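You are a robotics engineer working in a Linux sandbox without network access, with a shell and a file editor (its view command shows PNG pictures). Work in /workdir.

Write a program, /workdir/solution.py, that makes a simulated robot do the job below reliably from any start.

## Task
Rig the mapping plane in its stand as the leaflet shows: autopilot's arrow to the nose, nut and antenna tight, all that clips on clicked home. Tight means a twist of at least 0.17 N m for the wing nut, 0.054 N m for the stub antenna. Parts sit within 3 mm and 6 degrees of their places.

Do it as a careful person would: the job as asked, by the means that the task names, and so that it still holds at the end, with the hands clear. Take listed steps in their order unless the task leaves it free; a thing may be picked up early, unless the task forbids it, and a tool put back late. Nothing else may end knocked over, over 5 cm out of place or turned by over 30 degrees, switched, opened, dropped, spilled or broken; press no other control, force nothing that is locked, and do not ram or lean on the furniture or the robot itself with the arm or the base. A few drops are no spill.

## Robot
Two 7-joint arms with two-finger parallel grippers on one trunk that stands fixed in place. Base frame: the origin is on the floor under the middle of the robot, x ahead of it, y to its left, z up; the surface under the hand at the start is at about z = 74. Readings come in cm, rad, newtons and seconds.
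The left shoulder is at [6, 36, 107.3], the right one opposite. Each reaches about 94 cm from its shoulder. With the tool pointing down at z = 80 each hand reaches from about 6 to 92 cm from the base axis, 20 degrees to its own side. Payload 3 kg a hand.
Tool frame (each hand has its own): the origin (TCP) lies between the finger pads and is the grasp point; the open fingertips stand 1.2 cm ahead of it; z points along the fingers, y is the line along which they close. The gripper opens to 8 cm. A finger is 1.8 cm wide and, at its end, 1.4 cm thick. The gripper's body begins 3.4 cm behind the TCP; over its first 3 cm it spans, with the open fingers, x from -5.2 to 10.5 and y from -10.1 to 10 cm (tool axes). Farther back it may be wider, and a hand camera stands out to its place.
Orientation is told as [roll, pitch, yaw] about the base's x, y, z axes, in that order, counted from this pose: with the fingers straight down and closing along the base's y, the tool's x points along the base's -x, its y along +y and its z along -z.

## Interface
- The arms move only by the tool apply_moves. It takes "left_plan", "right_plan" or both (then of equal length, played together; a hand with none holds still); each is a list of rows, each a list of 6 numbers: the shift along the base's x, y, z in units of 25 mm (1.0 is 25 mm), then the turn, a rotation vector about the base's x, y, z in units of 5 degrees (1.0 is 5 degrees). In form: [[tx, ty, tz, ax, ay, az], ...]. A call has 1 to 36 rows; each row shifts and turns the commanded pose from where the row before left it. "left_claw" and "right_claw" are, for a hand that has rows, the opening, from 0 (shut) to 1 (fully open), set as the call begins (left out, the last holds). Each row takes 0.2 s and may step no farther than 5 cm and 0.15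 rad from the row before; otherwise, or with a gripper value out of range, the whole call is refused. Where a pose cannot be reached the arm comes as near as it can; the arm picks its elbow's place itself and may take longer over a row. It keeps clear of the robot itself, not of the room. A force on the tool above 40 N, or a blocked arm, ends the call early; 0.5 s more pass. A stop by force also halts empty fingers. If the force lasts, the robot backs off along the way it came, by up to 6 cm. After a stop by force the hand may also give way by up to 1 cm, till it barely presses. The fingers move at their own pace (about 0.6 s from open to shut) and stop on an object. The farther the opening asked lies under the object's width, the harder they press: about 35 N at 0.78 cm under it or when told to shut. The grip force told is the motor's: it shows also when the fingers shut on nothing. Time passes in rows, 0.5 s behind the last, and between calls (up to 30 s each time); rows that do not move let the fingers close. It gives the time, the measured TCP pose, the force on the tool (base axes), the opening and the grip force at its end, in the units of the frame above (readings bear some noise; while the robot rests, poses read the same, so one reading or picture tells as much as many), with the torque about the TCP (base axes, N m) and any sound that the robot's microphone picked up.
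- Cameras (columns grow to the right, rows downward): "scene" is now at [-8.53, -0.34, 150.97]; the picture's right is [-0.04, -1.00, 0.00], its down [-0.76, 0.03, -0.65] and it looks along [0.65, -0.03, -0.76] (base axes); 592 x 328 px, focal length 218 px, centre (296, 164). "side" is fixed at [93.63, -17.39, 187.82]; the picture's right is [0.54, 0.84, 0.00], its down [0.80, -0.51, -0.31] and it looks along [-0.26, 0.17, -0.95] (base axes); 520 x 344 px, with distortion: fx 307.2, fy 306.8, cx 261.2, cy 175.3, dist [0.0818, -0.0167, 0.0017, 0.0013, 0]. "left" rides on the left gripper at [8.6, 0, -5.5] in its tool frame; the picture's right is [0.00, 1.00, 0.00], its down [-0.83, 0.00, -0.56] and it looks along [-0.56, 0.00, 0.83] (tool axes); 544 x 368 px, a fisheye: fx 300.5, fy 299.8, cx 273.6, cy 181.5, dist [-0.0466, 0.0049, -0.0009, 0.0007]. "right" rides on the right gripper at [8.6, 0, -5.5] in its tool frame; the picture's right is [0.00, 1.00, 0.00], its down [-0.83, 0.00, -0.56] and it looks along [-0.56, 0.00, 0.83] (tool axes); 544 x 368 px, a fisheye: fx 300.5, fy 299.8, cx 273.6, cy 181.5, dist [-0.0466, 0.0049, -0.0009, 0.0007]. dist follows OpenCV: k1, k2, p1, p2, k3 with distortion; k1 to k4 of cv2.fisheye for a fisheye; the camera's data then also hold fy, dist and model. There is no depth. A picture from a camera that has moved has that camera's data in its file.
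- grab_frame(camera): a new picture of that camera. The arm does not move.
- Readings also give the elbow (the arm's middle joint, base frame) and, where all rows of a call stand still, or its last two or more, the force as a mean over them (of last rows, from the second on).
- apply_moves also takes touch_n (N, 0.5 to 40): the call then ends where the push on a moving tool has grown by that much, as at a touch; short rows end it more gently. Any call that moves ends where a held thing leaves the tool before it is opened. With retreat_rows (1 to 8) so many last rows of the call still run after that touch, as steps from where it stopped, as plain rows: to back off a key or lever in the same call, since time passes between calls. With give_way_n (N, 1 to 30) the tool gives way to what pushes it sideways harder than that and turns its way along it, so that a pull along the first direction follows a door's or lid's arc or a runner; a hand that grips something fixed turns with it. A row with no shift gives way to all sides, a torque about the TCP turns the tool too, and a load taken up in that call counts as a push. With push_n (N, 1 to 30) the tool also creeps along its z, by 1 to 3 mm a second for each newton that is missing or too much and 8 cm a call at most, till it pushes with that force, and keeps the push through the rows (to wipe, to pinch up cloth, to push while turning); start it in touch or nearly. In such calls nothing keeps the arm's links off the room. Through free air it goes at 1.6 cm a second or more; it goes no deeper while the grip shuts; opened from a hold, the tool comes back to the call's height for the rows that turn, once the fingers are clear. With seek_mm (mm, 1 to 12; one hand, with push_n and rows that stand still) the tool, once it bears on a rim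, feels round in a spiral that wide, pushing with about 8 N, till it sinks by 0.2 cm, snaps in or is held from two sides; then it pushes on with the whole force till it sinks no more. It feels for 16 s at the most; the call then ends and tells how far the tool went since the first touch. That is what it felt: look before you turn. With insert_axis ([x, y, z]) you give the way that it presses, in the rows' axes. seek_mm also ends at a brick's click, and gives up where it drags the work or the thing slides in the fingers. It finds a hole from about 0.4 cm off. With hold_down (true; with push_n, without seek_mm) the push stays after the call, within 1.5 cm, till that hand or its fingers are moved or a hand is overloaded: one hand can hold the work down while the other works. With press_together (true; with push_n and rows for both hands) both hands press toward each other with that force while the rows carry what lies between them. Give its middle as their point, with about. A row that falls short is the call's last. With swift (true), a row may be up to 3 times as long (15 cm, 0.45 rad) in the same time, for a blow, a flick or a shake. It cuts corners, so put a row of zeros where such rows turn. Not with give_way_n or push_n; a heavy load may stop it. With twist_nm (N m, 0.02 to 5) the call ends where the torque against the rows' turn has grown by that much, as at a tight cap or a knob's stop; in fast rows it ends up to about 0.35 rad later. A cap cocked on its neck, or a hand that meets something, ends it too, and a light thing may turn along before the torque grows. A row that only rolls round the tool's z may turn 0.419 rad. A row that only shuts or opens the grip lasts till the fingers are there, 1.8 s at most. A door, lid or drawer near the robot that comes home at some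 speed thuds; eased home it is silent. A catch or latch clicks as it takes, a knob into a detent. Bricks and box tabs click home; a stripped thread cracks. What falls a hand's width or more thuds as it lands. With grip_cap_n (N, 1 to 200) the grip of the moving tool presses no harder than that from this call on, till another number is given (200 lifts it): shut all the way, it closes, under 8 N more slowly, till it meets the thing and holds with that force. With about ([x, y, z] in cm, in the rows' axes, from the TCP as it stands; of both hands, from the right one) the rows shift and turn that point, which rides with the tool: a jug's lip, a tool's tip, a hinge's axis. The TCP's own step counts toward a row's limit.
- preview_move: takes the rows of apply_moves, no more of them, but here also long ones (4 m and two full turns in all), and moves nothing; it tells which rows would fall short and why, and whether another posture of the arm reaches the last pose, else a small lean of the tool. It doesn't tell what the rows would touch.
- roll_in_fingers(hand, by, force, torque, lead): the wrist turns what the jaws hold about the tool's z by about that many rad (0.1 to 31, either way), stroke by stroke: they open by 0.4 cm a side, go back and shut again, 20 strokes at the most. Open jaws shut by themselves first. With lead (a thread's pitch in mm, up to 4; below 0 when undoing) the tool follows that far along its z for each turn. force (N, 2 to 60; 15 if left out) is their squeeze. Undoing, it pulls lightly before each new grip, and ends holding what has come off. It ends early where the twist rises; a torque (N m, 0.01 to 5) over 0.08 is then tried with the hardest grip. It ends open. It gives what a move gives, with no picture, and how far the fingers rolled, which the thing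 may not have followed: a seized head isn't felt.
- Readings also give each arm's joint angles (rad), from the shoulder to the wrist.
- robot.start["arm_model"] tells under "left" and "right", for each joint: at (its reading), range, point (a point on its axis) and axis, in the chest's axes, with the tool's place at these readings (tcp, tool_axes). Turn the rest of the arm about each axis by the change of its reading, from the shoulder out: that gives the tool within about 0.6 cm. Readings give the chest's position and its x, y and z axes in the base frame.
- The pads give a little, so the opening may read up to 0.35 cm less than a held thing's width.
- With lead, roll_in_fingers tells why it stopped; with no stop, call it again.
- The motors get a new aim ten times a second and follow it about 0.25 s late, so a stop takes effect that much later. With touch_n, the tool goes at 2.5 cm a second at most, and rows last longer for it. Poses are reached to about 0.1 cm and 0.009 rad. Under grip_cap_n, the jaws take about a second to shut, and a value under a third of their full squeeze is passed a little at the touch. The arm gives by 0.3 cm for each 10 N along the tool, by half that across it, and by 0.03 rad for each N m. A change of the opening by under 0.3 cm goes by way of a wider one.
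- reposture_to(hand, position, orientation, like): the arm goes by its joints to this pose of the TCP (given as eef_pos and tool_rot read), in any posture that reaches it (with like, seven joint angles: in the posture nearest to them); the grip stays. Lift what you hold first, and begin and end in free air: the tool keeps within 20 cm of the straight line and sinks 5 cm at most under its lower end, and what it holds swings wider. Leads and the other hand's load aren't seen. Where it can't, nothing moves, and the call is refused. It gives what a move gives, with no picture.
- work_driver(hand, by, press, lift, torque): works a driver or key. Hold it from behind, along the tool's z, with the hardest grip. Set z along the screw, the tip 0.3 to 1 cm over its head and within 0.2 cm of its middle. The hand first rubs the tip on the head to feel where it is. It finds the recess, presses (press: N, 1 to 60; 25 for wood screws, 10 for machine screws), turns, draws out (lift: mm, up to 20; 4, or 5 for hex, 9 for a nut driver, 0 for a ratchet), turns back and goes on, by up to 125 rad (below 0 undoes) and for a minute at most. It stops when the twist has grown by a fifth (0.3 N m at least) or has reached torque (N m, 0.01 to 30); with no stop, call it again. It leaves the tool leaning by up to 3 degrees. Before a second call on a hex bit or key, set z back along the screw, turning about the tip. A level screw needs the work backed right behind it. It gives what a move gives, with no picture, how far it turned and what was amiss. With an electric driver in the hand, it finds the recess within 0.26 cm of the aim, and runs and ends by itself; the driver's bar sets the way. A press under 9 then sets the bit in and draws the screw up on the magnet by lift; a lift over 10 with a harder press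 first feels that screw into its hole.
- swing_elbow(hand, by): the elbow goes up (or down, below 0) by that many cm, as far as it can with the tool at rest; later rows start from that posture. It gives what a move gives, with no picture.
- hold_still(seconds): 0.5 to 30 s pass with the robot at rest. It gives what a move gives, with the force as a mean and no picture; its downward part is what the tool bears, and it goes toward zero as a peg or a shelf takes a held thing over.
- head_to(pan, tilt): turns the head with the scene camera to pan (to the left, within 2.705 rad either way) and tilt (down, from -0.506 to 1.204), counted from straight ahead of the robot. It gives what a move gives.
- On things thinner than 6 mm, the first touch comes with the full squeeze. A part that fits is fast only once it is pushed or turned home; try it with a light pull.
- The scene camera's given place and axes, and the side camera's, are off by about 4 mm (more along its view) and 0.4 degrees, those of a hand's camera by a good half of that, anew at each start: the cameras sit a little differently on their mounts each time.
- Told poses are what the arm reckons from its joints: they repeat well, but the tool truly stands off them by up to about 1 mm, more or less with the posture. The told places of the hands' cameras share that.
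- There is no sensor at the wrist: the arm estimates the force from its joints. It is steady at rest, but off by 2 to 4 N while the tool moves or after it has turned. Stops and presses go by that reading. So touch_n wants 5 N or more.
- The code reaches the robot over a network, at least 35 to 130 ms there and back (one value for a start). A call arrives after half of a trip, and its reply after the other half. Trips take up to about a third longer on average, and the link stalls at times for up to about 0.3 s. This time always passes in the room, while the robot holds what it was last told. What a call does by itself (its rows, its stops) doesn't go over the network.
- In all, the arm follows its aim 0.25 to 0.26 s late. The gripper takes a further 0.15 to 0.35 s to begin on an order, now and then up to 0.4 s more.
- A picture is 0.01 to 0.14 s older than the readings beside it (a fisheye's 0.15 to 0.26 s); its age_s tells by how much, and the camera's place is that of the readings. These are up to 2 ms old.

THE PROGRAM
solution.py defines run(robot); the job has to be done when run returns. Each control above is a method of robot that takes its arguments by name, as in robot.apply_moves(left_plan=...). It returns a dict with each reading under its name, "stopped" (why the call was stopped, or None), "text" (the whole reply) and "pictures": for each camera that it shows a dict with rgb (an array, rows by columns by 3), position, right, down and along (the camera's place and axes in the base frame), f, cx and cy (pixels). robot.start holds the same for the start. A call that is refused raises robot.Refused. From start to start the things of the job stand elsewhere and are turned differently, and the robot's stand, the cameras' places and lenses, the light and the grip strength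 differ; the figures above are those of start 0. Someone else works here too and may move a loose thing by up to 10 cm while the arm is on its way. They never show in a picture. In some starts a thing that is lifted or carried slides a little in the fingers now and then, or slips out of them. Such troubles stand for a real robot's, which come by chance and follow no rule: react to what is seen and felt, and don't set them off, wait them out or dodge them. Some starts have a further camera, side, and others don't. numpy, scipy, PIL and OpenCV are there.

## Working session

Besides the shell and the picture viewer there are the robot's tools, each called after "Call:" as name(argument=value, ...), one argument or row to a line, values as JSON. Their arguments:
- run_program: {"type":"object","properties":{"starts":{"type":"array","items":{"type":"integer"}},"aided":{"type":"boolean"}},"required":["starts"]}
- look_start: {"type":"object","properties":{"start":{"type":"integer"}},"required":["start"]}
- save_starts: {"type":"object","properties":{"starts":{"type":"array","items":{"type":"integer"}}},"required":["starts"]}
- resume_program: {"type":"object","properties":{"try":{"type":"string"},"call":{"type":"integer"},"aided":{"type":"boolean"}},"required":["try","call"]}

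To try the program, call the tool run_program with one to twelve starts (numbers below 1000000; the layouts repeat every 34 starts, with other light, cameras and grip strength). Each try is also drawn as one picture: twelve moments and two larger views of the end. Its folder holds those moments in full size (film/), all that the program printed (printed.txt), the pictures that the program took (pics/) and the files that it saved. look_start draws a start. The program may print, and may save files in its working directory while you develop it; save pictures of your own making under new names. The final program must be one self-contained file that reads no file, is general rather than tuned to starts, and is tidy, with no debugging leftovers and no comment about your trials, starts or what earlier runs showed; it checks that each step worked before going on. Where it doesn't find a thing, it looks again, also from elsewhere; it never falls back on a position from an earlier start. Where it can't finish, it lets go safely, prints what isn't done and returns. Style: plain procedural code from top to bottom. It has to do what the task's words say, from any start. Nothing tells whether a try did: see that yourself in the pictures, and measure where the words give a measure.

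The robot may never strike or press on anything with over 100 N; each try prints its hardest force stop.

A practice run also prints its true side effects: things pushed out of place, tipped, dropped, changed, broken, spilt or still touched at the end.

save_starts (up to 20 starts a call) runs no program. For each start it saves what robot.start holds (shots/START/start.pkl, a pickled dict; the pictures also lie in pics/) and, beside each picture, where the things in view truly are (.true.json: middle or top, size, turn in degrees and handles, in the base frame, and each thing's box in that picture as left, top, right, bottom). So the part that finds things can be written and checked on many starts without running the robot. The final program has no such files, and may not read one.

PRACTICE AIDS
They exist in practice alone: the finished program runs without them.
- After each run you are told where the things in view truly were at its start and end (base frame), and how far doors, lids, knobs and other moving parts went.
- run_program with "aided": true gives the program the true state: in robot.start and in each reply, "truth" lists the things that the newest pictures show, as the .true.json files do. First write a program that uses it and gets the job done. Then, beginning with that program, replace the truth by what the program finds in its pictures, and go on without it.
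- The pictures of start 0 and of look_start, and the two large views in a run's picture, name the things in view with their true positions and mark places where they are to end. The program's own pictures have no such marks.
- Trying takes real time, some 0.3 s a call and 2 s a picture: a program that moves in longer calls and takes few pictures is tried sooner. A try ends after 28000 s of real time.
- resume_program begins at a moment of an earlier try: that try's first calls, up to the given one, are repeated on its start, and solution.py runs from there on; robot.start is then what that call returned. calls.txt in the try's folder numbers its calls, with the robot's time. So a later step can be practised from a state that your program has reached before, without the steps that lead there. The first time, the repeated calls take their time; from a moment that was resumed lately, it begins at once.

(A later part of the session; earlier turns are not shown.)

```bash
cd /workdir; cat src/00_head* src/10_geom* src/20_models*
```

```text
"""Rig the mapping plane in its stand, in the order of the leaflet.

Every thing on the table has a model made of convex solids. The hand cameras
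find the things by colour and fit the models to the edges in the pictures. A
planner picks a hand and a grip that clear everything else, each part is
measured in the fingers and against its seat before it goes in, and each seat
is checked afterwards. Lengths are in cm, angles in rad, poses are 4 x 4
matrices.
"""
import itertools
from types import SimpleNamespace as Record

import cv2
import numpy as np
from scipy.spatial import ConvexHull, KDTree
from scipy.spatial.transform import Rotation

cv2.setNumThreads(1)


# ---------------------------------------------------------------- poses

DEG = np.pi / 180
UP = np.array([0.0, 0.0, 1.0])
SAME = np.eye(4)


def shift(x=0.0, y=0.0, z=0.0):
    pose = np.eye(4)
    pose[:3, 3] = x, y, z
    return pose


def turn(x=0.0, y=0.0, z=0.0):
    pose = np.eye(4)
    pose[:3, :3] = cv2.Rodrigues(np.array([x, y, z], float))[0]
    return pose


def inverse(pose):
    back = np.eye(4)
    back[:3, :3] = pose[:3, :3].T
    back[:3, 3] = -pose[:3, 3] @ pose[:3, :3]
    return back


def carry(pose, points):
    return np.asarray(points) @ pose[:3, :3].T + pose[:3, 3]


def raised(pose, height):
    return shift(z=height) @ pose


def heading(pose):
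    return np.arctan2(pose[1, 0], pose[0, 0])


def lean(pose):
    return np.arccos(np.clip(pose[2, 2], -1, 1))


def turn_between(first, second):
    return Rotation.from_matrix(second[:3, :3] @ first[:3, :3].T).as_rotvec()


def nudged(pose, step, pivot):
    """The pose shifted by step[:3] and turned by step[3:] about the pivot."""
    return shift(*(pivot + step[:3])) @ turn(*step[3:]) @ shift(*-pivot) @ pose


def length(vectors):
    return np.linalg.norm(vectors, axis=-1)


def wrapped(angle):
    return (angle + np.pi) % (2 * np.pi) - np.pi


# ---------------------------------------------------------------- solids

TEAL, WHITE, GREY, BLACK, WOOD, ORANGE, RED, GREEN, BLUE, PURPLE = range(10)


def box(xs, ys, zs):
    return np.array(list(itertools.product(xs, ys, zs)), float)


def span(half, middle=0.0):
    return middle - half, middle + half


def ring(x, y, z, radius, corners=16):
    angle = np.arange(corners) * 2 * np.pi / corners
    return np.stack([x + radius * np.cos(angle), y + radius * np.sin(angle), np.full(corners, z)], 1)


def post(x, y, profile, corners=16):
    """An upright round solid from (radius, z) pairs."""
    return np.vstack([ring(x, y, z, radius, corners) for radius, z in profile])


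def rod(z, profile):
    """A round solid along x from (radius, x) pairs."""
    return post(0.0, z, profile)[:, [2, 0, 1]]


def mirrored(points):
    """The points and their mirror images across the x-z plane."""
    points = np.array(points, float)
    return np.vstack([points, points * [1, -1, 1]])


def oblong(xs, ys, z):
    return np.array([(xs[0], ys[0], z), (xs[1], ys[0], z), (xs[1], ys[1], z), (xs[0], ys[1], z)], float)


def rounded(half_x, half_y, radius, zs):
    """A block with rounded upright edges."""
    return np.vstack([ring(x, y, z, radius)[[k % 16 for k in range(4 * side, 4 * side + 5)]] for z in zs
                      for side, (x, y, _) in enumerate(-oblong(span(half_x - radius), span(half_y - radius), 0))])


def cover(corners, spacing):
    """Points spread over a triangle, no farther apart than the spacing."""
    a, b, c = np.roll(corners, -np.argmin(length(np.roll(corners, -1, 0) - corners)), 0)
    levels = np.linspace(0, 1, int(max(length(a - c), length(b - c)) / spacing) + 2)
    counts = (levels * length(a - b) / spacing).astype(int) + 2
    across = (np.arange(counts.sum()) - np.repeat(np.cumsum(counts) - counts, counts)) / np.repeat(counts - 1, counts)
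    return c + np.repeat(levels, counts)[:, None] * (a - c + across[:, None] * (b - a))


def thinned(points, spacing):
    """Indices of one point from each cube of the given size."""
    cells = np.round(points / spacing).astype(np.int64) + 4096
    return np.unique(cells @ [1, 8192, 8192 ** 2], return_index=True)[1]


def spread_out(points, count):
    """Indices of so many points, each as far as can be from those before it."""
    chosen, distance = [], length(points - points.mean(0)) + 1e3
    for _ in range(count):
        chosen.append(distance.argmax() if distance.max() > 0 else len(chosen) % len(points))
        distance = np.minimum(distance, length(points - points[chosen[-1]]))
    return np.array(chosen, int)


def make_model(solids, marks=(), spacing=0.2):
    """Faces, edge points and surface points of a thing.

    solids are (colour, corner points) of convex pieces; marks are (colour
    around it, anticlockwise outline) of holes in faces that look up.
    """
    corners = np.vstack([points for _, points in list(solids) + list(marks)])
    planes, edges, skin, first = [], [], [], 0
    for colour, points in solids:
        hull = ConvexHull(points)
        normals = hull.equations[:, :3]
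        planes.append(np.unique(hull.equations.round(4), axis=0))
        for face, triangle in enumerate(hull.simplices):
            dots = cover(points[triangle], 0.19)
            skin.append(np.hstack([dots, np.tile([*normals[face], colour], (len(dots), 1))]).astype(np.float32))
            for corner, other in enumerate(hull.neighbors[face]):
                if other > face and normals[face] @ normals[other] < 0.9999:
                    edges.append([*(first + np.delete(triangle, corner)), colour, *normals[face], *normals[other]])
        first += len(points)
    for colour, points in marks:
        for k, point in enumerate(points):
            inward = np.cross(UP, point - points[k - 1])
            edges.append([first + (k - 1) % len(points), first + k, colour, *UP, *inward / length(inward)])
        first += len(points)
    edges, skin = np.array(edges), np.vstack(skin)
    skin = skin[thinned(skin[:, :3], 0.15)]
    ends = edges[:, :2].astype(int)
    sides = corners[ends[:, 1]] - corners[ends[:, 0]]
    counts = np.ceil(length(sides) / spacing).astype(int)
    edge = np.repeat(np.arange(len(edges)), counts)
    part = (np.arange(len(edge)) - (np.cumsum(counts) - counts)[edge] + 0.5) / counts[edge]
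    middle = (corners.min(0) + corners.max(0)) / 2
    return Record(
        corners=corners, middle=middle, radius=length(corners - middle).max(),
        planes=np.vstack(planes).astype(np.float32), first_planes=np.cumsum([0] + [len(p) for p in planes[:-1]]),
        edge_points=corners[ends[edge, 0]] + part[:, None] * sides[edge], edge_ways=sides[edge],
        edge_faces=edges[edge, 3:].reshape(-1, 2, 3), edge_colours=edges[edge, 2].astype(int),
        edge_lengths=(length(sides) / counts)[edge],
        edge_ends=ends[edge], edge_part=part,  # DEV
        skin=skin[:, :3], skin_normals=skin[:, 3:6], skin_colours=skin[:, 6].astype(int),
        skin_picks=np.random.default_rng(0).permutation(len(skin))[:700])


def hidden_by(model, pose, points, eye, margin):
    """Which points the model, grown by the margin, hides from the eye."""
    back = inverse(pose)
    points, eye = carry(back, points), carry(back, eye)
    rays = eye - points
    along = np.clip(((model.middle - points) * rays).sum(1) / (rays * rays).sum(1), 0, 1)
    near = length(points + along[:, None] * rays - model.middle) < model.radius + max(margin, 0)
    hidden = np.zeros(len(points), bool)
    if near.any():
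        offsets = model.planes[:, 3:] - np.float32(margin)
        at_point = model.planes[:, :3] @ points[near].astype(np.float32).T + offsets
        drop = at_point - (model.planes[:, :3] @ eye.astype(np.float32)[:, None] + offsets)
        drop[np.abs(drop) < 1e-6] = 1e-6
        crossing = at_point / drop
        enter = np.maximum.reduceat(np.where(drop > 0, crossing, 0), model.first_planes)
        leave = np.minimum.reduceat(np.where(drop < 0, crossing, 1), model.first_planes)
        hidden[near] = (np.maximum(enter, 0) < np.minimum(leave, 1)).any(0)
    return hidden


# ---------------------------------------------------------------- the kit
# Each part is drawn as it sits on the plane: x to the tail, z up, its foot at z = 0.

def fuselage_shape():
    bay, deck, half = 6.12e0, 8.42e0, 2.99e0
    front, step, back, belly = -18.98e0, -4.98e0, 5.05e0, 3.05e0
    tail = 7.85e0
    solids = [(WHITE, box((front, step), span(half), (belly, bay))),
              (WHITE, mirrored([(step, half, belly), (step, half, deck), (back, half, belly), (back, half, deck),
                                (10.09e0, 0.42e0, deck), (10.31e0, 1.02e0, 6.68e0)])),
              (ORANGE, mirrored([(front, 2.59e0, 8.53e0), (front, 3.03e0, 8.1), (front, 2.87e0, belly),
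                                 (-20.74e0, 1.92e0, 7.60e0), (-20.52e0, 2.34e0, 3.6), (-21.56e0, 1.32e0, 6.52e0),
                                 (-21.82e0, 1.42e0, 4.3), (-22.30e0, 0.5, 5.4)])),
              (BLACK, rod(6.94e0, [(0.58e0, 10.3), (0.56e0, 13.6)])),
              (GREY, box((13.53e0, 18.47e0), span(1.17e0), (6.24e0, tail)))]
    socket, base, stud, pin, pin_top = 7.80e0, 0.81e0, 0.24e0, 0.29e0, 10.49e0
    solids += [(GREY, post(socket, 0, [(base, deck), (base, 8.65e0)])),
               (WOOD, post(socket, 0, [(0.31e0, 8.6), (0.21e0, 9.53e0)])),
               (GREY, post(0, 0, [(stud, deck), (stud, 11.54e0)]))]
    pins = [(x, y, deck, pin_top, pin) for x in span(2.50e0) for y in span(1.80e0)]
    pins += [(x, 0, tail, 9.84e0, 0.23e0) for x in span(1.25e0, 16.05e0)]
    pins += [(x, y, bay, 6.70e0, 0.18e0) for x in span(5.00e0, -11.99e0) for y in span(2.15e0)]
    solids += [(GREY, post(x, y, [(radius, foot), (radius, top - 0.15), (radius - 0.08, top)]))
               for x, y, foot, top, radius in pins]
    bays = [(-15.61e0, 2.63e0, 1.71e0), (-10.90e0, 1.62e0, 1.92e0), (-7.35e0, 1.47e0, 1.58e0)]
    return solids, [(WHITE, oblong(span(long, x), span(wide), bay)) for x, long, wide in bays], 0.3


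def stand_shape():
    board, bar = 0.50e0, span(1.58e0, -0.19e0)
    solids = [box((-22.84e0, 19.40e0), span(3.98e0), (0, board)), box(bar, span(27.46e0), (0, board)),
              box((-22.75e0, -22.07e0), span(1.17e0), (board, 5.71e0)), box((15.03e0, 19.30e0), span(1.18e0), (board, 6.11e0))]
    solids += [box(bar, span(0.58e0, side * y), (board, 8.48e0)) for y in (10.99e0, 25.97e0) for side in (1, -1)]
    solids += [box(span(0.88e0, x), (side * 3.05, side * 3.78e0), (board, 4.08e0)) for x in (-15.48e0, 2.00e0)
               for side in (1, -1)]
    return [(WOOD, solid) for solid in solids], [], 0.7


def leaflet_shape():
    return [(WHITE, mirrored([(0, 21.0e0, 0), (14.85e0, 21.0e0, 25.7e0), (14.85, 21.0, 0)]))], [], 1.0


def rest_shape():
    solids = [box(span(0.68e0, x), span(3.39e0), (0, 1.50e0)) for x in span(9.0e0)]
    return [(WOOD, solid) for solid in solids + [box(span(9.0), span(0.79e0), (0, 0.41e0))]], [], 0.5


def wing_shape(side, band):
    root, tip, top = 3.20e0, 28.00e0, 2.12e0
    inner = np.array([(-4.42e0, 0.29e0), (-4.0, 0.91e0), (-3.2, 1.11e0), (-1.8, 1.30e0), (0, 1.13e0), (2.0, 0.80e0),
                      (4.42e0, 0.12e0), (-4.07e0, 0)])
    outer = np.array([(-3.20e0, 0.19e0), (-3.2, 0.35e0), (-2.5, 0.82e0), (-1.4, 0.97e0), (0, 0.90e0), (1.6, 0.63e0),
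                      (3.59e0, 0.12e0), (-3.04e0, 0)])
    stations = [root, 19.99e0, 23.97e0, tip]
    ribs = [np.insert(inner + (outer - inner) * (y - root) / (tip - root), 1, side * y, axis=1) for y in stations]
    solids = [(colour, np.vstack(ribs[k:k + 2])) for k, colour in enumerate((WHITE, band, WHITE))]
    block = 1.14e0
    solids.append((GREY, box(span(4.20e0), (side * 0.49e0, side * root), (0, block))))
    marks = [(GREY, ring(x, side * 1.8, block, 0.31e0)) for x in span(2.50e0)]
    wall, gap = 0.34e0, 0.12e0
    for x, y, long, wide in ((-0.60e0, 9.21e0, 1.8, 0.8), (-0.61e0, 16.49e0, 1.15, 0.6), (-0.61e0, 26.57e0, 1.99e0, 0.6)):
        solids.append((GREY, box(span(long + wall, x), span(wide + wall, side * y), (0.4, top))))
        marks.append((GREY, oblong(span(long + gap, x), span(wide + gap, side * y), top)))
    return solids, marks, 0.35


def battery_shape():
    return [(BLUE, box(span(2.56e0), span(1.57e0), (0, 3.31e0)))], [], 0.2


def camera_shape():
    return [(BLACK, box(span(1.47e0), span(1.76e0), (0, 3.31e0)))], [], 0.2


def autopilot_shape():
    top, point, base, half = 3.24e0, -1.14e0, 0.31e0, 0.93e0
    arrow = [(x, y, z) for x, y in ((point, 0), (base, half), (base, -half)) for z in (top - 0.05, top + 0.04)]
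    return [(PURPLE, box(span(1.37e0), span(1.46e0), (0, top))), (WHITE, np.array(arrow))], [], 0.15


def hatch_shape():
    top, peg = 2.33e0, 0.28e0
    return [(ORANGE, box(span(6.89e0), span(2.76e0), (0, top))),
            (GREY, post(0.01e0, 0, [(peg, top), (peg, 3.3)]))], [], 0.3


def gps_shape():
    radius = 1.56e0
    return [(BLACK, post(0, 0, [(radius, 0), (radius, 1.27e0), (1.2, 1.30e0), (0.5, 1.40e0)], 32))], [], 0.2


def clamp_shape():
    top = 0.77e0
    holes = [(0, 0)] + [(x, y) for x in span(2.50e0) for y in span(1.79e0)]
    return ([(BLACK, rounded(3.81e0, 2.70e0, 0.81e0, (0, top)))],
            [(BLACK, ring(x, y, top, 0.39e0, 12)) for x, y in holes], 0.25)


def nut_shape():
    radius, top = 1.25e0, 1.43e0
    return ([(RED, post(0, 0, [(0.84e0, 0), (radius, 0.42e0), (radius, top)], 24))],
            [(RED, ring(0, 0, top, 0.26e0, 12))], 0.2)


def servo_shape():
    top = 2.32e0
    return [(BLUE, box(span(1.12e0), span(0.56e0), (0, top))),
            (WHITE, box(span(1.01e0, -0.02e0), span(0.20e0), (2.55, 2.7)))], [], 0.12


def pod_shape():
    axis, body = 2.17, 1.2
    solids = [(WHITE, rod(axis, [(1.04, -4.02), (body, -3.45), (body, 1.19), (0.39, 3.19)])),
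              (GREY, box(span(1.76), span(0.77), (0, 1.2))),
              (BLACK, rod(axis, [(0.93, -4.05), (0.93, -4.83)])),
              (BLUE, rod(axis, [(0.93, -4.8), (0.93, -5.21)])),
              (ORANGE, rod(axis, [(0.76, -5.15), (0.62, -5.85), (0.08, -6.67)]))]
    blade = np.array([(0, 0.6, 0.3), (0, 0.6, -0.3), (0.18, 2.3, 0.56), (-0.18, 2.3, -0.56),
                      (0.07, 4.0, 0.42), (-0.07, 4.0, -0.42), (0, 5.05, 0.08), (0, 5.05, -0.08)])
    solids += [(BLACK, blade * [1, side, side] + [-5.49, 0, axis]) for side in (1, -1)]
    return solids, [], 0.2


def blade_shape(foot, edge, half):
    """A grey foot with an orange blade on it."""
    return [(GREY, foot), (ORANGE, mirrored([(x, half, z) for x, z in edge]))], [], 0.18


def winglet_shape():
    foot, top = 0.90e0, 5.38e0
    return blade_shape(box(span(1.96e0), span(0.58e0), (0, foot)),
                       [(-1.94e0, foot), (1.96e0, foot), (2.71e0, top), (0.81e0, top)], 0.23e0)


def fin_shape():
    foot, top = 1.38e0, 8.14e0
    return blade_shape(rounded(2.38e0, 0.90e0, 0.42e0, (0, foot)),
                       [(-2.22e0, foot), (2.24e0, foot), (2.82e0, top), (0.61e0, top)], 0.28e0)


def tailplane_shape():
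    top = 0.8
    edge = [(-2.5e0, 1.4e0), (-0.1e0, 8.8), (2.5e0, 8.8)]
    return ([(WHITE, mirrored([(x, y, z) for x, y in edge for z in (0, top)]))],
            [(WHITE, ring(x, 0, top, 0.34e0, 12)) for x in span(1.25)], 0.3)


def antenna_shape():
    collar, shoulder = 0.85e0, 1.11e0
    return [(WOOD, post(0, 0, [(collar, 0), (collar, shoulder)])),
            (BLACK, post(0, 0, [(0.59e0, shoulder), (0.58e0, 3.5), (0.40e0, 5.78e0), (0.34e0, 6.0)]))], [], 0.18


# The gripper, in the tool's frame; a finger's inner face lies at y = 0.

def finger_shape():
    pad, heel = 0.94, -0.51
    outline = [(side * x, z) for x, z in ((0.85, heel), (0.82, 0.98), (0.61, 1.2)) for side in (1, -1)]
    return [(BLACK, np.array([(x, y, z) for x, z in outline for y in (0, pad)])),
            (WHITE, np.array([(x, y, z) for x, z in outline for y in (pad, 1.43)])),
            (WHITE, np.vstack([box(span(0.86), (0.79, 1.54), [heel]), box(span(1.03), (1.73, 2.5), [-2.2])])),
            (WHITE, box(span(1.05), (1.14, 2.48), (-3.6, -2.27)))], [], 0.12


SHAPES = {"fuselage": fuselage_shape(), "stand": stand_shape(), "leaflet": leaflet_shape(), "rest": rest_shape(),
          "green wing": wing_shape(1, GREEN), "red wing": wing_shape(-1, RED), "battery": battery_shape(),
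          "camera": camera_shape(), "autopilot": autopilot_shape(), "hatch": hatch_shape(), "gps": gps_shape(),
          "clamp": clamp_shape(), "nut": nut_shape(), "servo": servo_shape(), "pod": pod_shape(),
          "winglet": winglet_shape(), "fin": fin_shape(), "tailplane": tailplane_shape(),
          "antenna": antenna_shape(), "finger": finger_shape()}
```

```bash
cd /workdir; kill -- -$(cat /tmp/bash_jobs.1000/1aa2c0c6da9b/pid); cat src/30_edges* src/40_search* src/50_arms*
```

```text
MODELS = {kind: make_model(*shape) for kind, shape in SHAPES.items()}


# ---------------------------------------------------------------- pictures

MOUNT = np.array([[0, -0.8266, -0.5628, 8.565], [1, 0, 0, 0], [0, -0.5628, 0.8266, -5.40], [0, 0, 0, 1]])


def project(view, points):
    """Pixels of points in a fisheye view; view.pose has the axes right, down and along."""
    local = (points - view.pose[:3, 3].astype(points.dtype)) @ view.pose[:3, :3].astype(points.dtype)
    x, y = local[..., 0], local[..., 1]
    radius = np.sqrt(x * x + y * y) + 1e-9
    angle = np.arctan2(radius, local[..., 2])
    square = np.minimum(angle * angle, 1.7)
    fx, fy, cx, cy, k1, k2, k3, k4 = view.lens
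    scale = angle * (1 + square * (k1 + square * (k2 + square * (k3 + square * k4)))) / radius
    return np.stack([fx * scale * x + cx, fy * scale * y + cy], -1)


def in_picture(view, pixels, border):
    rows, columns = view.image.shape[:2]
    u, v = pixels[..., 0] - columns / 2, pixels[..., 1] - rows / 2
    return ((np.abs(u) < columns / 2 - border) & (np.abs(v) < rows / 2 - border)
            & (u * u + v * v < (1.01 * view.lens[0] - border) ** 2))


def sample(image, pixels):
    flat = pixels.reshape(len(pixels), -1, 2).astype(np.float32)
    values = cv2.remap(image, flat, None, cv2.INTER_LINEAR, borderMode=cv2.BORDER_REPLICATE)
    return values.reshape(pixels.shape[:-1] + image.shape[2:])


def changed(record, **values):
    return Record(**{**vars(record), **values})


def finger_poses(opening):
    return [shift(y=opening / 2), turn(z=np.pi) @ shift(y=opening / 2)]


def in_sight(view, points, others, border=4):
    """Which points are in the picture, with neither the gripper nor one of the other things before them."""
    x, _, z = ((points - view.pose[:3, 3]) @ view.tool[:3, :3]).T
    seen = in_picture(view, project(view, points), border) & (z > -0.35 * x)
    fingers = [("finger", view.tool @ pose) for pose in view.fingers]
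    for kind, pose in fingers + view.load + list(others):
        seen[seen] = ~hidden_by(MODELS[kind], pose, points[seen], view.pose[:3, 3], 0.07 * (kind == "finger") - 0.02)
    return seen


# ---------------------------------------------------------------- colours

# A row of weights for each paint, and a last one for the room. They apply to the
# terms up to second order of brightness and two hues, taken against the table's colour.
PAINTS = np.array([
    [6.1, 2.4, -9.0, -3.6, -0.5, -3.4, 1.0, 0.5, -8.3, -3.9],
    [1.3, 3.3, 3.3, -3.6, -1.0, 0.4, 3.0, -5.0, 0.3, -2.9],
    [0.6, -6.0, 2.5, 6.6, 0.3, 2.7, 1.3, 1.0, -4.6, 0.7],
    [1.1, -3.4, -0.1, 2.5, 3.2, -0.6, -1.0, 0.5, 0.6, 2.9],
    [0.5, -0.5, -1.5, -10.6, 2.6, 0.0, 0.7, -3.4, -1.8, -1.7],
    [-4.0, -1.1, 3.1, -1.0, 1.1, 0.0, 1.2, 3.0, 0.6, 1.6],
    [-3.9, 0.9, 1.4, 2.6, 1.2, -0.8, -0.5, 6.3, 1.5, -0.7],
    [1.1, 3.2, -4.6, -11.7, -2.6, -0.1, -4.2, -6.2, 4.0, 1.2],
    [0.3, 1.7, -2.6, 12.0, 3.0, -1.0, -0.8, 2.7, -0.6, 2.3],
    [-3.8, -0.9, 2.8, 7.3, 2.1, 3.6, -2.5, 2.7, 7.0, 5.1],
    [0.6, 0.4, 4.7, -0.5, -9.4, -0.7, 2.0, -2.1, 1.3, -4.5]])


def table_colour(image):
    """The colour of the teal table in a picture, as the measure of its light and colour cast."""
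    pixels = cv2.resize(image, None, fx=0.25, fy=0.25, interpolation=cv2.INTER_AREA).reshape(-1, 3) + 1.0
    red, green, blue = np.log(pixels).T
    teal = (green > 3.8) & (np.abs(blue - green - 0.03) < 0.22) & (np.abs(green - red - 0.42) < 0.23)
    return np.median(pixels[teal], 0) if teal.sum() > 200 else np.median(pixels, 0) * [0.6, 0.85, 0.85]


def colour_terms(rgb, table):
    red, green, blue = np.moveaxis(np.log((rgb + 10.0) / (table + 10.0)).astype(np.float32), -1, 0)
    axes = [np.ones_like(red), (red + green + blue) / 3, 2 * (red - green), 3 * (blue - green)]
    return np.stack([a * b for a, b in itertools.combinations_with_replacement(axes, 2)], -1)


def paint_odds(view, rgb):
    """How well each paint suits each colour, from 0 to 1 for the best."""
    scores = colour_terms(rgb, view.table) @ PAINTS.T.astype(np.float32)
    return np.exp(scores - scores.max(-1, keepdims=True))


def likeness(view, rgb, paints):
    return np.take_along_axis(paint_odds(view, rgb), paints[..., None], -1)[..., 0]


# ---------------------------------------------------------------- fitting models to edges

def edge_cues(view, kind, pose, others, reach):
    """For each visible edge point of the model, the nearest steps of colour across it.

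    Gives the points, how many pixels each moves across its edge per cm, and the
    offsets (px) and strengths of up to three steps within reach.
    """
    model = MODELS[kind]
    eye = carry(inverse(pose), view.pose[:3, 3])
    facing = np.einsum("nfi,ni->nf", model.edge_faces, eye - model.edge_points) > 0
    outline = facing[:, 0] != facing[:, 1]
    sharp = (model.edge_faces[:, 0] * model.edge_faces[:, 1]).sum(1) < 0.6
    index = np.flatnonzero(outline | (sharp & facing.all(1)))
    index = index[in_sight(view, carry(pose, model.edge_points[index]), others)]
    index = index[~hidden_by(model, SAME, model.edge_points[index], eye, -0.012)]
    if len(index) < 6:
        return None
    points = carry(pose, model.edge_points[index])
    pixels = project(view, points)
    motion = (project(view, points[:, None] + 0.01 * np.eye(3)) - pixels[:, None]) / 0.01
    ways = model.edge_ways[index] @ pose[:3, :3].T
    along = np.einsum("ni,nij->nj", ways / length(ways)[:, None], motion)
    extent = length(along) * model.edge_lengths[index]
    along /= length(along)[:, None] + 1e-9
    across = along[:, ::-1] * [1, -1]
    pull = np.einsum("nij,nj->ni", motion, across)
    outward = np.where((pull * (model.edge_faces[index].sum(1) @ pose[:3, :3].T)).sum(1) < 0, -1, 1)[:, None]
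    across, pull = across * outward, pull * outward

    steps = np.arange(-reach - 3.0, reach + 3.5)
    line = pixels[:, None] + steps[:, None] * across[:, None]
    image = view.image.astype(np.float32)
    profile = sum(sample(image, line + k * along[:, None]) for k in (-1.3, 0, 1.3)) / 3
    slope = length(profile[:, 2:] - profile[:, :-2])
    before, here, after = slope[:, 1:-3], slope[:, 2:-2], slope[:, 3:-1]
    inside, outside = profile[:, 1:-5], profile[:, 5:-1]
    contrast = (here / (7 + 0.10 * np.minimum(length(inside), length(outside)))) ** 2
    strength = np.where((here >= before) & (here > after), contrast / (1 + contrast), 0)
    best = np.argsort(-strength, axis=1)[:, :4]
    rows = np.arange(len(index))[:, None]
    before, here, after = before[rows, best], here[rows, best], after[rows, best]
    offsets = steps[3:-3][best] + np.clip(0.5 * (after - before) / (2 * here - before - after + 1e-6), -0.5, 0.5)
    colours = model.edge_colours[index][:, None]
    own = likeness(view, inside[rows, best], colours)
    beyond = likeness(view, outside[rows, best], colours)
    return Record(points=points, pull=pull, offsets=offsets, strength=strength[rows, best], own=own, beyond=beyond,
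                  index=index, pixels=pixels, across=across,  # DEV
                  outline=outline[index], weight=np.minimum(extent / 4, 1))


def solve_cues(cues, slopes, spread, bias, blur):
    """The step that best lays the edges on their steps of colour.

    slopes tells how each edge point moves with the unknowns; these are expected
    within the spread of -bias. The match narrows from blur pixels to under one.
    """
    offsets = np.vstack([cue.offsets for cue in cues])
    strength = np.vstack([cue.strength * (0.15 + 0.85 * cue.own) for cue in cues])
    weight = np.concatenate([cue.weight * min(0.5, 60 / cue.weight.sum()) for cue in cues])
    prior = 1 / np.asarray(spread, float) ** 2
    step = np.zeros(len(prior))
    for width in np.repeat(np.geomspace(max(blur, 0.8), 0.8, 5), 3):
        misses = offsets - (slopes @ step)[:, None]
        match = strength * np.exp(-0.5 * (misses / width) ** 2)
        match *= (weight / (match.sum(1) + 0.2) / width ** 2)[:, None]
        information = (slopes.T * match.sum(1)) @ slopes + np.diag(prior)
        step = np.linalg.solve(information, slopes.T @ (match * offsets).sum(1) - prior * bias)
    return step, information


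def fit_pose(views, kind, pose, spread, others=(), reaches=(8, 4, 3), loose=0.03, expected=None):
    """The pose that lays the model's edges on the pictures.

    spread is how far it may lie from the expected pose (along and about x, y, z);
    loose is how far each view may stand off its told place.
    """
    middle = MODELS[kind].middle
    expected = pose if expected is None else expected
    for reach in reaches:
        cues = [cue for cue in (edge_cues(view, kind, pose, others, reach) for view in views) if cue]
        if not cues:
            break
        pivot = carry(pose, middle)
        slopes = np.vstack([np.hstack([cue.pull, np.cross(cue.points - pivot, cue.pull)]
                                      + [cue.pull * (cue is other) for other in cues]) for cue in cues])
        bias = np.r_[pivot - carry(expected, middle), turn_between(expected, pose), np.zeros(3 * len(cues))]
        step, _ = solve_cues(cues, slopes, np.r_[spread, np.full(3 * len(cues), loose)], bias, reach / 2.5)
        pose = nudged(pose, step[:6], pivot)
    return pose


def fit_mount(views, mount):
    """Where the camera really sits on its hand, from the finger pads in its own pictures."""
    moved = np.zeros(3)
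    for reach in (20, 12, 6, 3, 3):
        cues = []
        for view in views:
            own = changed(view, tool=SAME, pose=shift(*moved) @ mount, fingers=[])
            for finger, other in (view.fingers, view.fingers[::-1]):
                cues.append(edge_cues(own, "finger", finger, [("finger", other)], reach))
        cues = [cue for cue in cues if cue]
        for cue in cues:
            cue.weight = cue.weight * (cue.points[:, 2] > -1.5)
        moved += solve_cues(cues, -np.vstack([cue.pull for cue in cues]), [0.3] * 3, moved, reach / 2.5)[0]
    return shift(*moved) @ mount


def agreement(views, kind, pose, others=()):
    """How well the pictures show the thing at this pose, from 0 to 1, by its outline and its paints."""
    model = MODELS[kind]
    picks = model.skin_picks
    drawn, outline = 0.0, 1.5
    painted, counted = np.zeros(len(PAINTS)), np.zeros(len(PAINTS))
    for view in views:
        cue = edge_cues(view, kind, pose, others, 3)
        if not cue:
            continue
        slack = 1.0 + 0.04 * length(cue.pull)[:, None]
        match = (cue.strength * (0.4 + 0.6 * cue.own) * np.exp(-0.5 * (cue.offsets / slack) ** 2)).max(1)
        drawn += (cue.weight * np.minimum(1.5 * match, 1))[cue.outline].sum()
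        outline += cue.weight[cue.outline].sum()
        eye = carry(inverse(pose), view.pose[:3, 3])
        rays = eye - model.skin[picks]
        seen = picks[(rays * model.skin_normals[picks]).sum(1) > 0.25 * length(rays)]
        seen = seen[~hidden_by(model, SAME, model.skin[seen], eye, -0.012)]
        seen = seen[in_sight(view, carry(pose, model.skin[seen]), others)]
        if len(seen):
            paints = model.skin_colours[seen]
            rgb = sample(view.image, project(view, carry(pose, model.skin[seen])))
            painted += np.bincount(paints, likeness(view, rgb, paints), len(PAINTS))
            counted += np.bincount(paints, minlength=len(PAINTS))
    shares = np.sqrt(counted + 1e-9)
    return drawn / outline * (painted / shares).sum() / shares.sum()


# ---------------------------------------------------------------- finding things by their paints

CELL, LAYER, LAYERS = 0.4, 0.7, 13


def paint_volume(views, low, high, table):
    """For a grid over the table, the mean odds of each paint in the pictures that show a cell."""
    xs, ys = (np.arange(low[k], high[k], CELL, dtype=np.float32) for k in (0, 1))
    points = np.stack(np.meshgrid(xs, ys, np.float32(table), indexing="ij"), -1)[:, :, 0]
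    sums = np.zeros((LAYERS, len(xs), len(ys), len(PAINTS) + 1), np.uint16)
    for view in views:
        odds = paint_odds(view, cv2.resize(view.image, None, fx=0.5, fy=0.5, interpolation=cv2.INTER_AREA))
        odds = np.dstack([odds, np.ones_like(odds[..., 0])])
        free = np.ones(odds.shape[:2], np.uint8)
        for finger in view.fingers:
            for _, corners in SHAPES["finger"][0]:
                outline = project(view, carry(view.tool @ finger, corners)) / 2
                cv2.fillConvexPoly(free, cv2.convexHull(outline.round().astype(np.int32)), 0)
        odds *= free[..., None]
        for layer in range(LAYERS):
            points[..., 2] = table + layer * LAYER
            pixels = project(view, points)
            rays = points - view.pose[:3, 3].astype(np.float32)
            weight = 1500 * in_picture(view, pixels, 8) * (rays[..., 2] ** 2 / (rays * rays).sum(-1)) ** 1.5
            sums[layer] += (sample(odds, pixels / 2 - 0.25) * weight[..., None]).astype(np.uint16)
    odds = np.array([(255.0 * layer[..., :-1] / (layer[..., -1:] + 30.0)).astype(np.uint8) for layer in sums])
    bare = cv2.morphologyEx((odds[0, ..., TEAL] > 160).astype(np.uint8), cv2.MORPH_OPEN, np.ones((5, 5), np.uint8))
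    top = np.zeros_like(bare)
    if bare.any():
        cv2.fillConvexPoly(top, cv2.convexHull(cv2.findNonZero(bare)), 1)
    return Record(odds=np.ascontiguousarray(odds.transpose(3, 0, 1, 2)), corner=np.array([*low, table]), top=top)


def stencil(kind, resting):
    """Points just inside the thing that show their paint, and points beside it that must not."""
    model = MODELS[kind]
    points, normals = carry(resting, model.skin), model.skin_normals @ resting[:3, :3].T
    low = points[:, 2] < LAYER * (LAYERS - 0.5) - 0.2
    picks = np.random.default_rng(0).permutation(np.flatnonzero(low & (normals[:, 2] > -0.3)))[:600]
    picks = picks[~hidden_by(model, resting, points[picks] + 0.1 * normals[picks], 1000 * UP, 0)]
    paints = model.skin_colours[picks]
    beside = (points[picks, None] + ring(0, 0, 0, 0.75, 8)).reshape(-1, 3)
    plan = KDTree(points[thinned(points * [1, 1, 0], 0.2), :2])
    outside = np.flatnonzero(plan.query(beside[:, :2])[0] > 0.68)
    outside = outside[spread_out(beside[outside], 40)]
    groups = [picks[paints == paint] for paint in set(paints)]
    share = 80 / sum(len(group) ** 0.7 for group in groups)
    inside = np.concatenate([group[spread_out(points[group], int(share * len(group) ** 0.7))] for group in groups])
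    return (points[inside] - 0.2 * normals[inside], model.skin_colours[inside]), (beside[outside], paints[outside // 8])


def likely_poses(volume, kind, resting, count):
    """The places and headings at which the thing, resting that way up, best suits the paints seen."""
    groups = stencil(kind, resting)
    middle = groups[0][0].mean(0) * [1, 1, 0]
    radius = length((groups[1][0] - middle)[:, :2]).max()
    pad = int(radius / CELL) + 2
    size = volume.top.shape
    padded = {paint: np.pad(volume.odds[paint], ((0, 0), (pad, pad), (pad, pad)))
              for paint in set(groups[0][1]) | set(groups[1][1])}
    best, headings = np.full(size, -1.0, np.float32), np.zeros(size, np.float32)
    for angle in np.linspace(0, 2 * np.pi, 4 * int(np.clip(2 * radius, 5, 28)), endpoint=False):
        score = np.zeros(size, np.float32)
        for (points, paints), weight in zip(groups, (1.0, -0.6)):
            cells = np.round(carry(turn(z=angle), points - middle) / [CELL, CELL, LAYER]).astype(int) + [pad, pad, 0]
            total = np.zeros(size, np.uint16)
            for (i, j, layer), paint in zip(cells, paints):
                total += padded[paint][max(layer, 0), i:i + size[0], j:j + size[1]]
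            score += total * np.float32(weight / 255 / len(points))
        headings[score > best] = angle
        best = np.maximum(best, score)
    poses, best = [], best * volume.top
    while len(poses) < count and best.max() > 0.12:
        i, j = np.unravel_index(best.argmax(), size)
        poses.append(shift(*volume.corner + [i * CELL, j * CELL, 0]) @ turn(z=headings[i, j])
                     @ shift(*-middle) @ resting)
        cv2.circle(best, (int(j), int(i)), int(np.clip(0.5 * radius, 1.5, 3.0) / CELL), -1.0, -1)
    return poses


def strike_out(volume, kind, pose):
    """Take a found thing's paints out of the volume, so that nothing else is seen in them."""
    model = MODELS[kind]
    cells = np.round((carry(pose, model.skin) - volume.corner)[:, :2] / CELL).astype(int)
    within = ((cells >= 0) & (cells < volume.top.shape)).all(1)
    for paint in set(model.skin_colours):
        covered = np.zeros(volume.top.shape, np.uint8)
        covered[tuple(cells[within & (model.skin_colours == paint)].T)] = 1
        volume.odds[paint] *= 1 - cv2.dilate(covered, np.ones((3, 3), np.uint8))


FLAT = [1.0, 1.0, 0.08, 0.01, 0.01, 0.3]
ASKEW = [1.0, 1.0, 1.0, 0.25, 0.25, 0.3]
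LOOK_ALIKE = {"autopilot": (90, 180, 270), "camera": (90,), "winglet": (180,), "fin": (180,), "tailplane": (180,)}


def best_views(views, kind, pose, others, count):
    """The views that show most of the thing."""
    model = MODELS[kind]
    points = carry(pose, model.skin[model.skin_picks[::5]])
    worth = [in_sight(view, points, others).sum() / length(points - view.pose[:3, 3]).mean() ** 2 for view in views]
    return [views[k] for k in np.argsort(worth)[::-1][:count] if worth[k] > 0]


def near_to(others, kind, pose, distance=8.0):
    middle = carry(pose, MODELS[kind].middle)
    return [(other, place) for other, place in others if length(carry(place, MODELS[other].middle) - middle)
            < MODELS[kind].radius + MODELS[other].radius + distance]


def settle(views, kind, pose, others):
    """The best fit from a rough pose, with the poses that look like it tried too, and its agreement."""
    others = near_to(others, kind, pose)
    views = best_views(views, kind, pose, others, 4)
    if kind.endswith("wing"):
        starts = [raised(pose, 1.0) @ turn(y=tilt * DEG) for tilt in (0, -16, 16)]
        fits = [fit_pose(views, kind, start, ASKEW, others, (14, 10, 6, 3)) for start in starts]
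    else:
        first = fit_pose(views, kind, pose, FLAT, others, (8, 5, 3))
        starts = [first @ turn(z=angle * DEG) for angle in LOOK_ALIKE.get(kind, ())]
        fits = [first] + [fit_pose(views, kind, start, FLAT, others, (8, 5, 3)) for start in starts]
    return max(((agreement(views, kind, fit, others), fit) for fit in fits), key=lambda pair: pair[0])


def find(views, volume, kind, count, others):
    """Poses of up to so many things of a kind, besides the known others."""
    fits = []
    for start in likely_poses(volume, kind, SAME, count + 6):
        fits.append(settle(views, kind, start, others))
        fits.sort(key=lambda pair: -pair[0])
        middles = np.array([carry(pose, MODELS[kind].middle) for _, pose in fits])
        fits = [fit for k, fit in enumerate(fits) if (length(middles[:k] - middles[k]) > 0.6 * MODELS[kind].radius).all()]
        if sum(score > 0.6 for score, _ in fits) >= count:
            break
    DEBUG[kind] = [round(float(f[0]), 2) for f in fits]  # DEV
    poses = [pose for score, pose in fits[:count] if score > 0.35]
    for pose in poses:
        strike_out(volume, kind, pose)
    return poses


DEBUG = {}  # DEV


# ---------------------------------------------------------------- the arms

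HANDS = ("left", "right")
SIDE = {"left": 1, "right": -1}
DOWN = np.diag([-1.0, 1.0, -1.0, 1.0])
WIDEST = 8.0

# All that is known at the moment: the last readings, what each hand was last told, and the things.
job = Record(robot=None, now={}, arms={}, aim={}, opening={}, mount={}, table=74.0, top=None, things=[],
             hand="left", load=None, heard="")


class Trouble(Exception):
    """A step did not work."""


def call(control, **arguments):
    reply = getattr(job.robot, control)(**arguments)
    job.now.update(reply)
    job.heard += "".join(line for line in reply["text"].splitlines() if line.startswith("heard"))
    return reply


def tool_pose(hand):
    pose = shift(*job.now[hand + "_eef_pos"])
    pose[:3, :3] = Rotation.from_euler("xyz", job.now[hand + "_tool_rot"]).as_matrix()
    return pose @ DOWN


def arm_poses(hand, joints):
    """For rows of joint angles: the tool's poses, and a point on each joint's axis with that axis."""
    arm = job.arms[hand]
    poses = np.tile(arm.chest, (len(joints), 1, 1))
    points, axes = np.zeros((2, len(joints), 7, 3))
    for k, (point, axis) in enumerate(zip(arm.points, arm.axes)):
        points[:, k], axes[:, k] = poses[:, :3] @ np.r_[point, 1], poses[:, :3, :3] @ axis
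        cross = np.cross(np.eye(3), axis)
        angle = (joints[:, k] - arm.at[k])[:, None, None]
        swing = np.sin(angle) * cross + (1 - np.cos(angle)) * (cross @ cross)
        poses[:, :3] += poses[:, :3, :3] @ swing @ np.c_[np.eye(3), -point]
    return poses @ arm.tool, points, axes


def solve_arm(hand, tools):
    """Joint angles with the elbow up for each tool pose, and how strained they are (inf: out of reach)."""
    arm, side = job.arms[hand], SIDE[hand]
    tools = np.asarray(tools)
    outward = tools[:, :2, 3] - carry(arm.chest, arm.points[0])[:2]
    bearing = np.arctan2(outward[:, 1], outward[:, 0])
    yaw = np.arctan2(-tools[:, 0, 1] - tools[:, 1, 0], tools[:, 1, 1] - tools[:, 0, 0])
    low, high = arm.ranges[:, 0] + 0.1, arm.ranges[:, 1] - 0.1
    low[3], low[5] = 0.68, 0.15
    middle = (low[6] + high[6]) / 2
    joints = np.tile([0, 0.5, 0, 1.7, 0, 0.95, 0], (len(tools), 1))
    joints[:, 0], joints[:, 6] = -side * bearing, middle + wrapped(side * (yaw - bearing) - middle)
    ease = np.array([1, 1, 0.05, 1, 1, 1, 1])
    for _ in range(14):
        poses, points, axes = arm_poses(hand, joints)
        miss = np.hstack([(tools - poses)[:, :3, 3] / 30,
                          np.cross(poses[:, :3, :3], tools[:, :3, :3], axis=1).sum(2) / 2])
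        slopes = np.concatenate([np.cross(axes, poses[:, None, :3, 3] - points) / 30, axes], 2) * ease[:, None]
        step = slopes @ np.linalg.solve(slopes.transpose(0, 2, 1) @ slopes + 0.002 * np.eye(6), miss[..., None])
        joints = np.clip(joints + np.clip(ease * step[..., 0], -0.4, 0.4), low, high)
    slack = np.minimum(joints - low, high - joints)
    strain = (np.maximum(1 - slack / 0.4, 0) ** 2).sum(1) + 0.3 * joints[:, 4] ** 2
    return joints, np.where(length(miss) < 0.002, strain, np.inf)


def joints_now(hand):
    return np.array(job.now[hand + "_joint angles"], float)


def rows_through(start, goals, pace):
    """Rows of apply_moves that lead through the poses in steps of so many cm."""
    rows = []
    for goal in goals:
        way, twist = goal[:3, 3] - start[:3, 3], turn_between(start, goal)
        count = int(max(length(way) / pace, length(twist) / 0.145)) + 1
        rows += [(np.r_[way / 2.5, twist / (5 * DEG)] / count).tolist()] * count
        start = goal
    return rows


def move(hand, goals, pace=4.5, rest=0, opening=None, **options):
    """Lead the tool through the poses, then rest for so many rows. Gives why it was stopped, or None."""
    start = job.aim[hand]
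    rows = rows_through(start, goals, pace) + [[0.0] * 6] * rest
    if opening is not None:
        job.opening[hand] = float(np.clip(opening, 0, WIDEST))
        options[hand + "_claw"] = job.opening[hand] / WIDEST
    job.aim[hand] = goals[-1] if len(goals) else start
    for first in range(0, len(rows), 36):
        stopped = call("apply_moves", **{hand + "_plan": rows[first:first + 36]}, **options)["stopped"]
        options.pop(hand + "_claw", None)
        if stopped:
            job.aim[hand] = tool_pose(hand)
            if "row's line" in stopped and len(goals) == 1:
                way = goals[0][:3, 3] - start[:3, 3]
                part = (tool_pose(hand)[:3, 3] - start[:3, 3]) @ way / (way @ way + 1e-9)
                job.aim[hand] = nudged(start, part * np.r_[way, turn_between(start, goals[0])], start[:3, 3])
            return stopped
    if "push_n" in options or length(tool_pose(hand)[:3, 3] - job.aim[hand][:3, 3]) > 1.0:
        job.aim[hand] = tool_pose(hand)
    return None


def glide(hand, goals, **options):
    """A move that nothing should stop."""
    stopped = move(hand, goals, **options)
    if stopped:
        raise Trouble(stopped)


def move_both(goals, opening):
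    plans = {hand + "_plan": rows_through(job.aim[hand], [goals[hand]], 4.5) for hand in HANDS}
    count = max(map(len, plans.values())) + 1
    plans = {name: rows + [[0.0] * 6] * (count - len(rows)) for name, rows in plans.items()}
    stopped = call("apply_moves", **plans, left_claw=opening / WIDEST, right_claw=opening / WIDEST)["stopped"]
    for hand in HANDS:
        short = stopped or length(tool_pose(hand)[:3, 3] - goals[hand][:3, 3]) > 1.0
        job.aim[hand], job.opening[hand] = tool_pose(hand) if short else goals[hand], opening


def reposture(hand, tool, joints):
    """Bring the arm back to its usual posture, in free air."""
    angles = Rotation.from_matrix((tool @ DOWN)[:3, :3]).as_euler("xyz")
    try:
        stopped = call("reposture_to", hand=hand, position=tool[:3, 3].tolist(), orientation=angles.tolist(),
                       like=joints.tolist())["stopped"]
    except job.robot.Refused:
        return
    job.aim[hand] = tool_pose(hand) if stopped else tool


def take_view(hand):
    picture = job.robot.grab_frame(camera=hand)["pictures"][hand]
    tool, told = tool_pose(hand), shift(*picture["position"])
    told[:3, :3] = np.transpose([picture[axis] for axis in ("right", "down", "along")])
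    opening = job.now[hand + "_gripper_width"]
    image = np.ascontiguousarray(picture["rgb"], np.uint8)
    view = Record(hand=hand, image=image, table=table_colour(image), tool=tool, told=told,
                  load=[(job.load.part.kind, tool @ job.load.held)] if job.load else [],
                  pose=tool @ job.mount[hand] if hand in job.mount else told,
                  lens=[float(picture[name]) for name in ("f", "fy", "cx", "cy")] + list(map(float, picture["dist"])),
                  fingers=finger_poses(job.opening[hand] if abs(job.opening[hand] - opening) < 0.12 else opening))
    job.last_view = view
    return view
```

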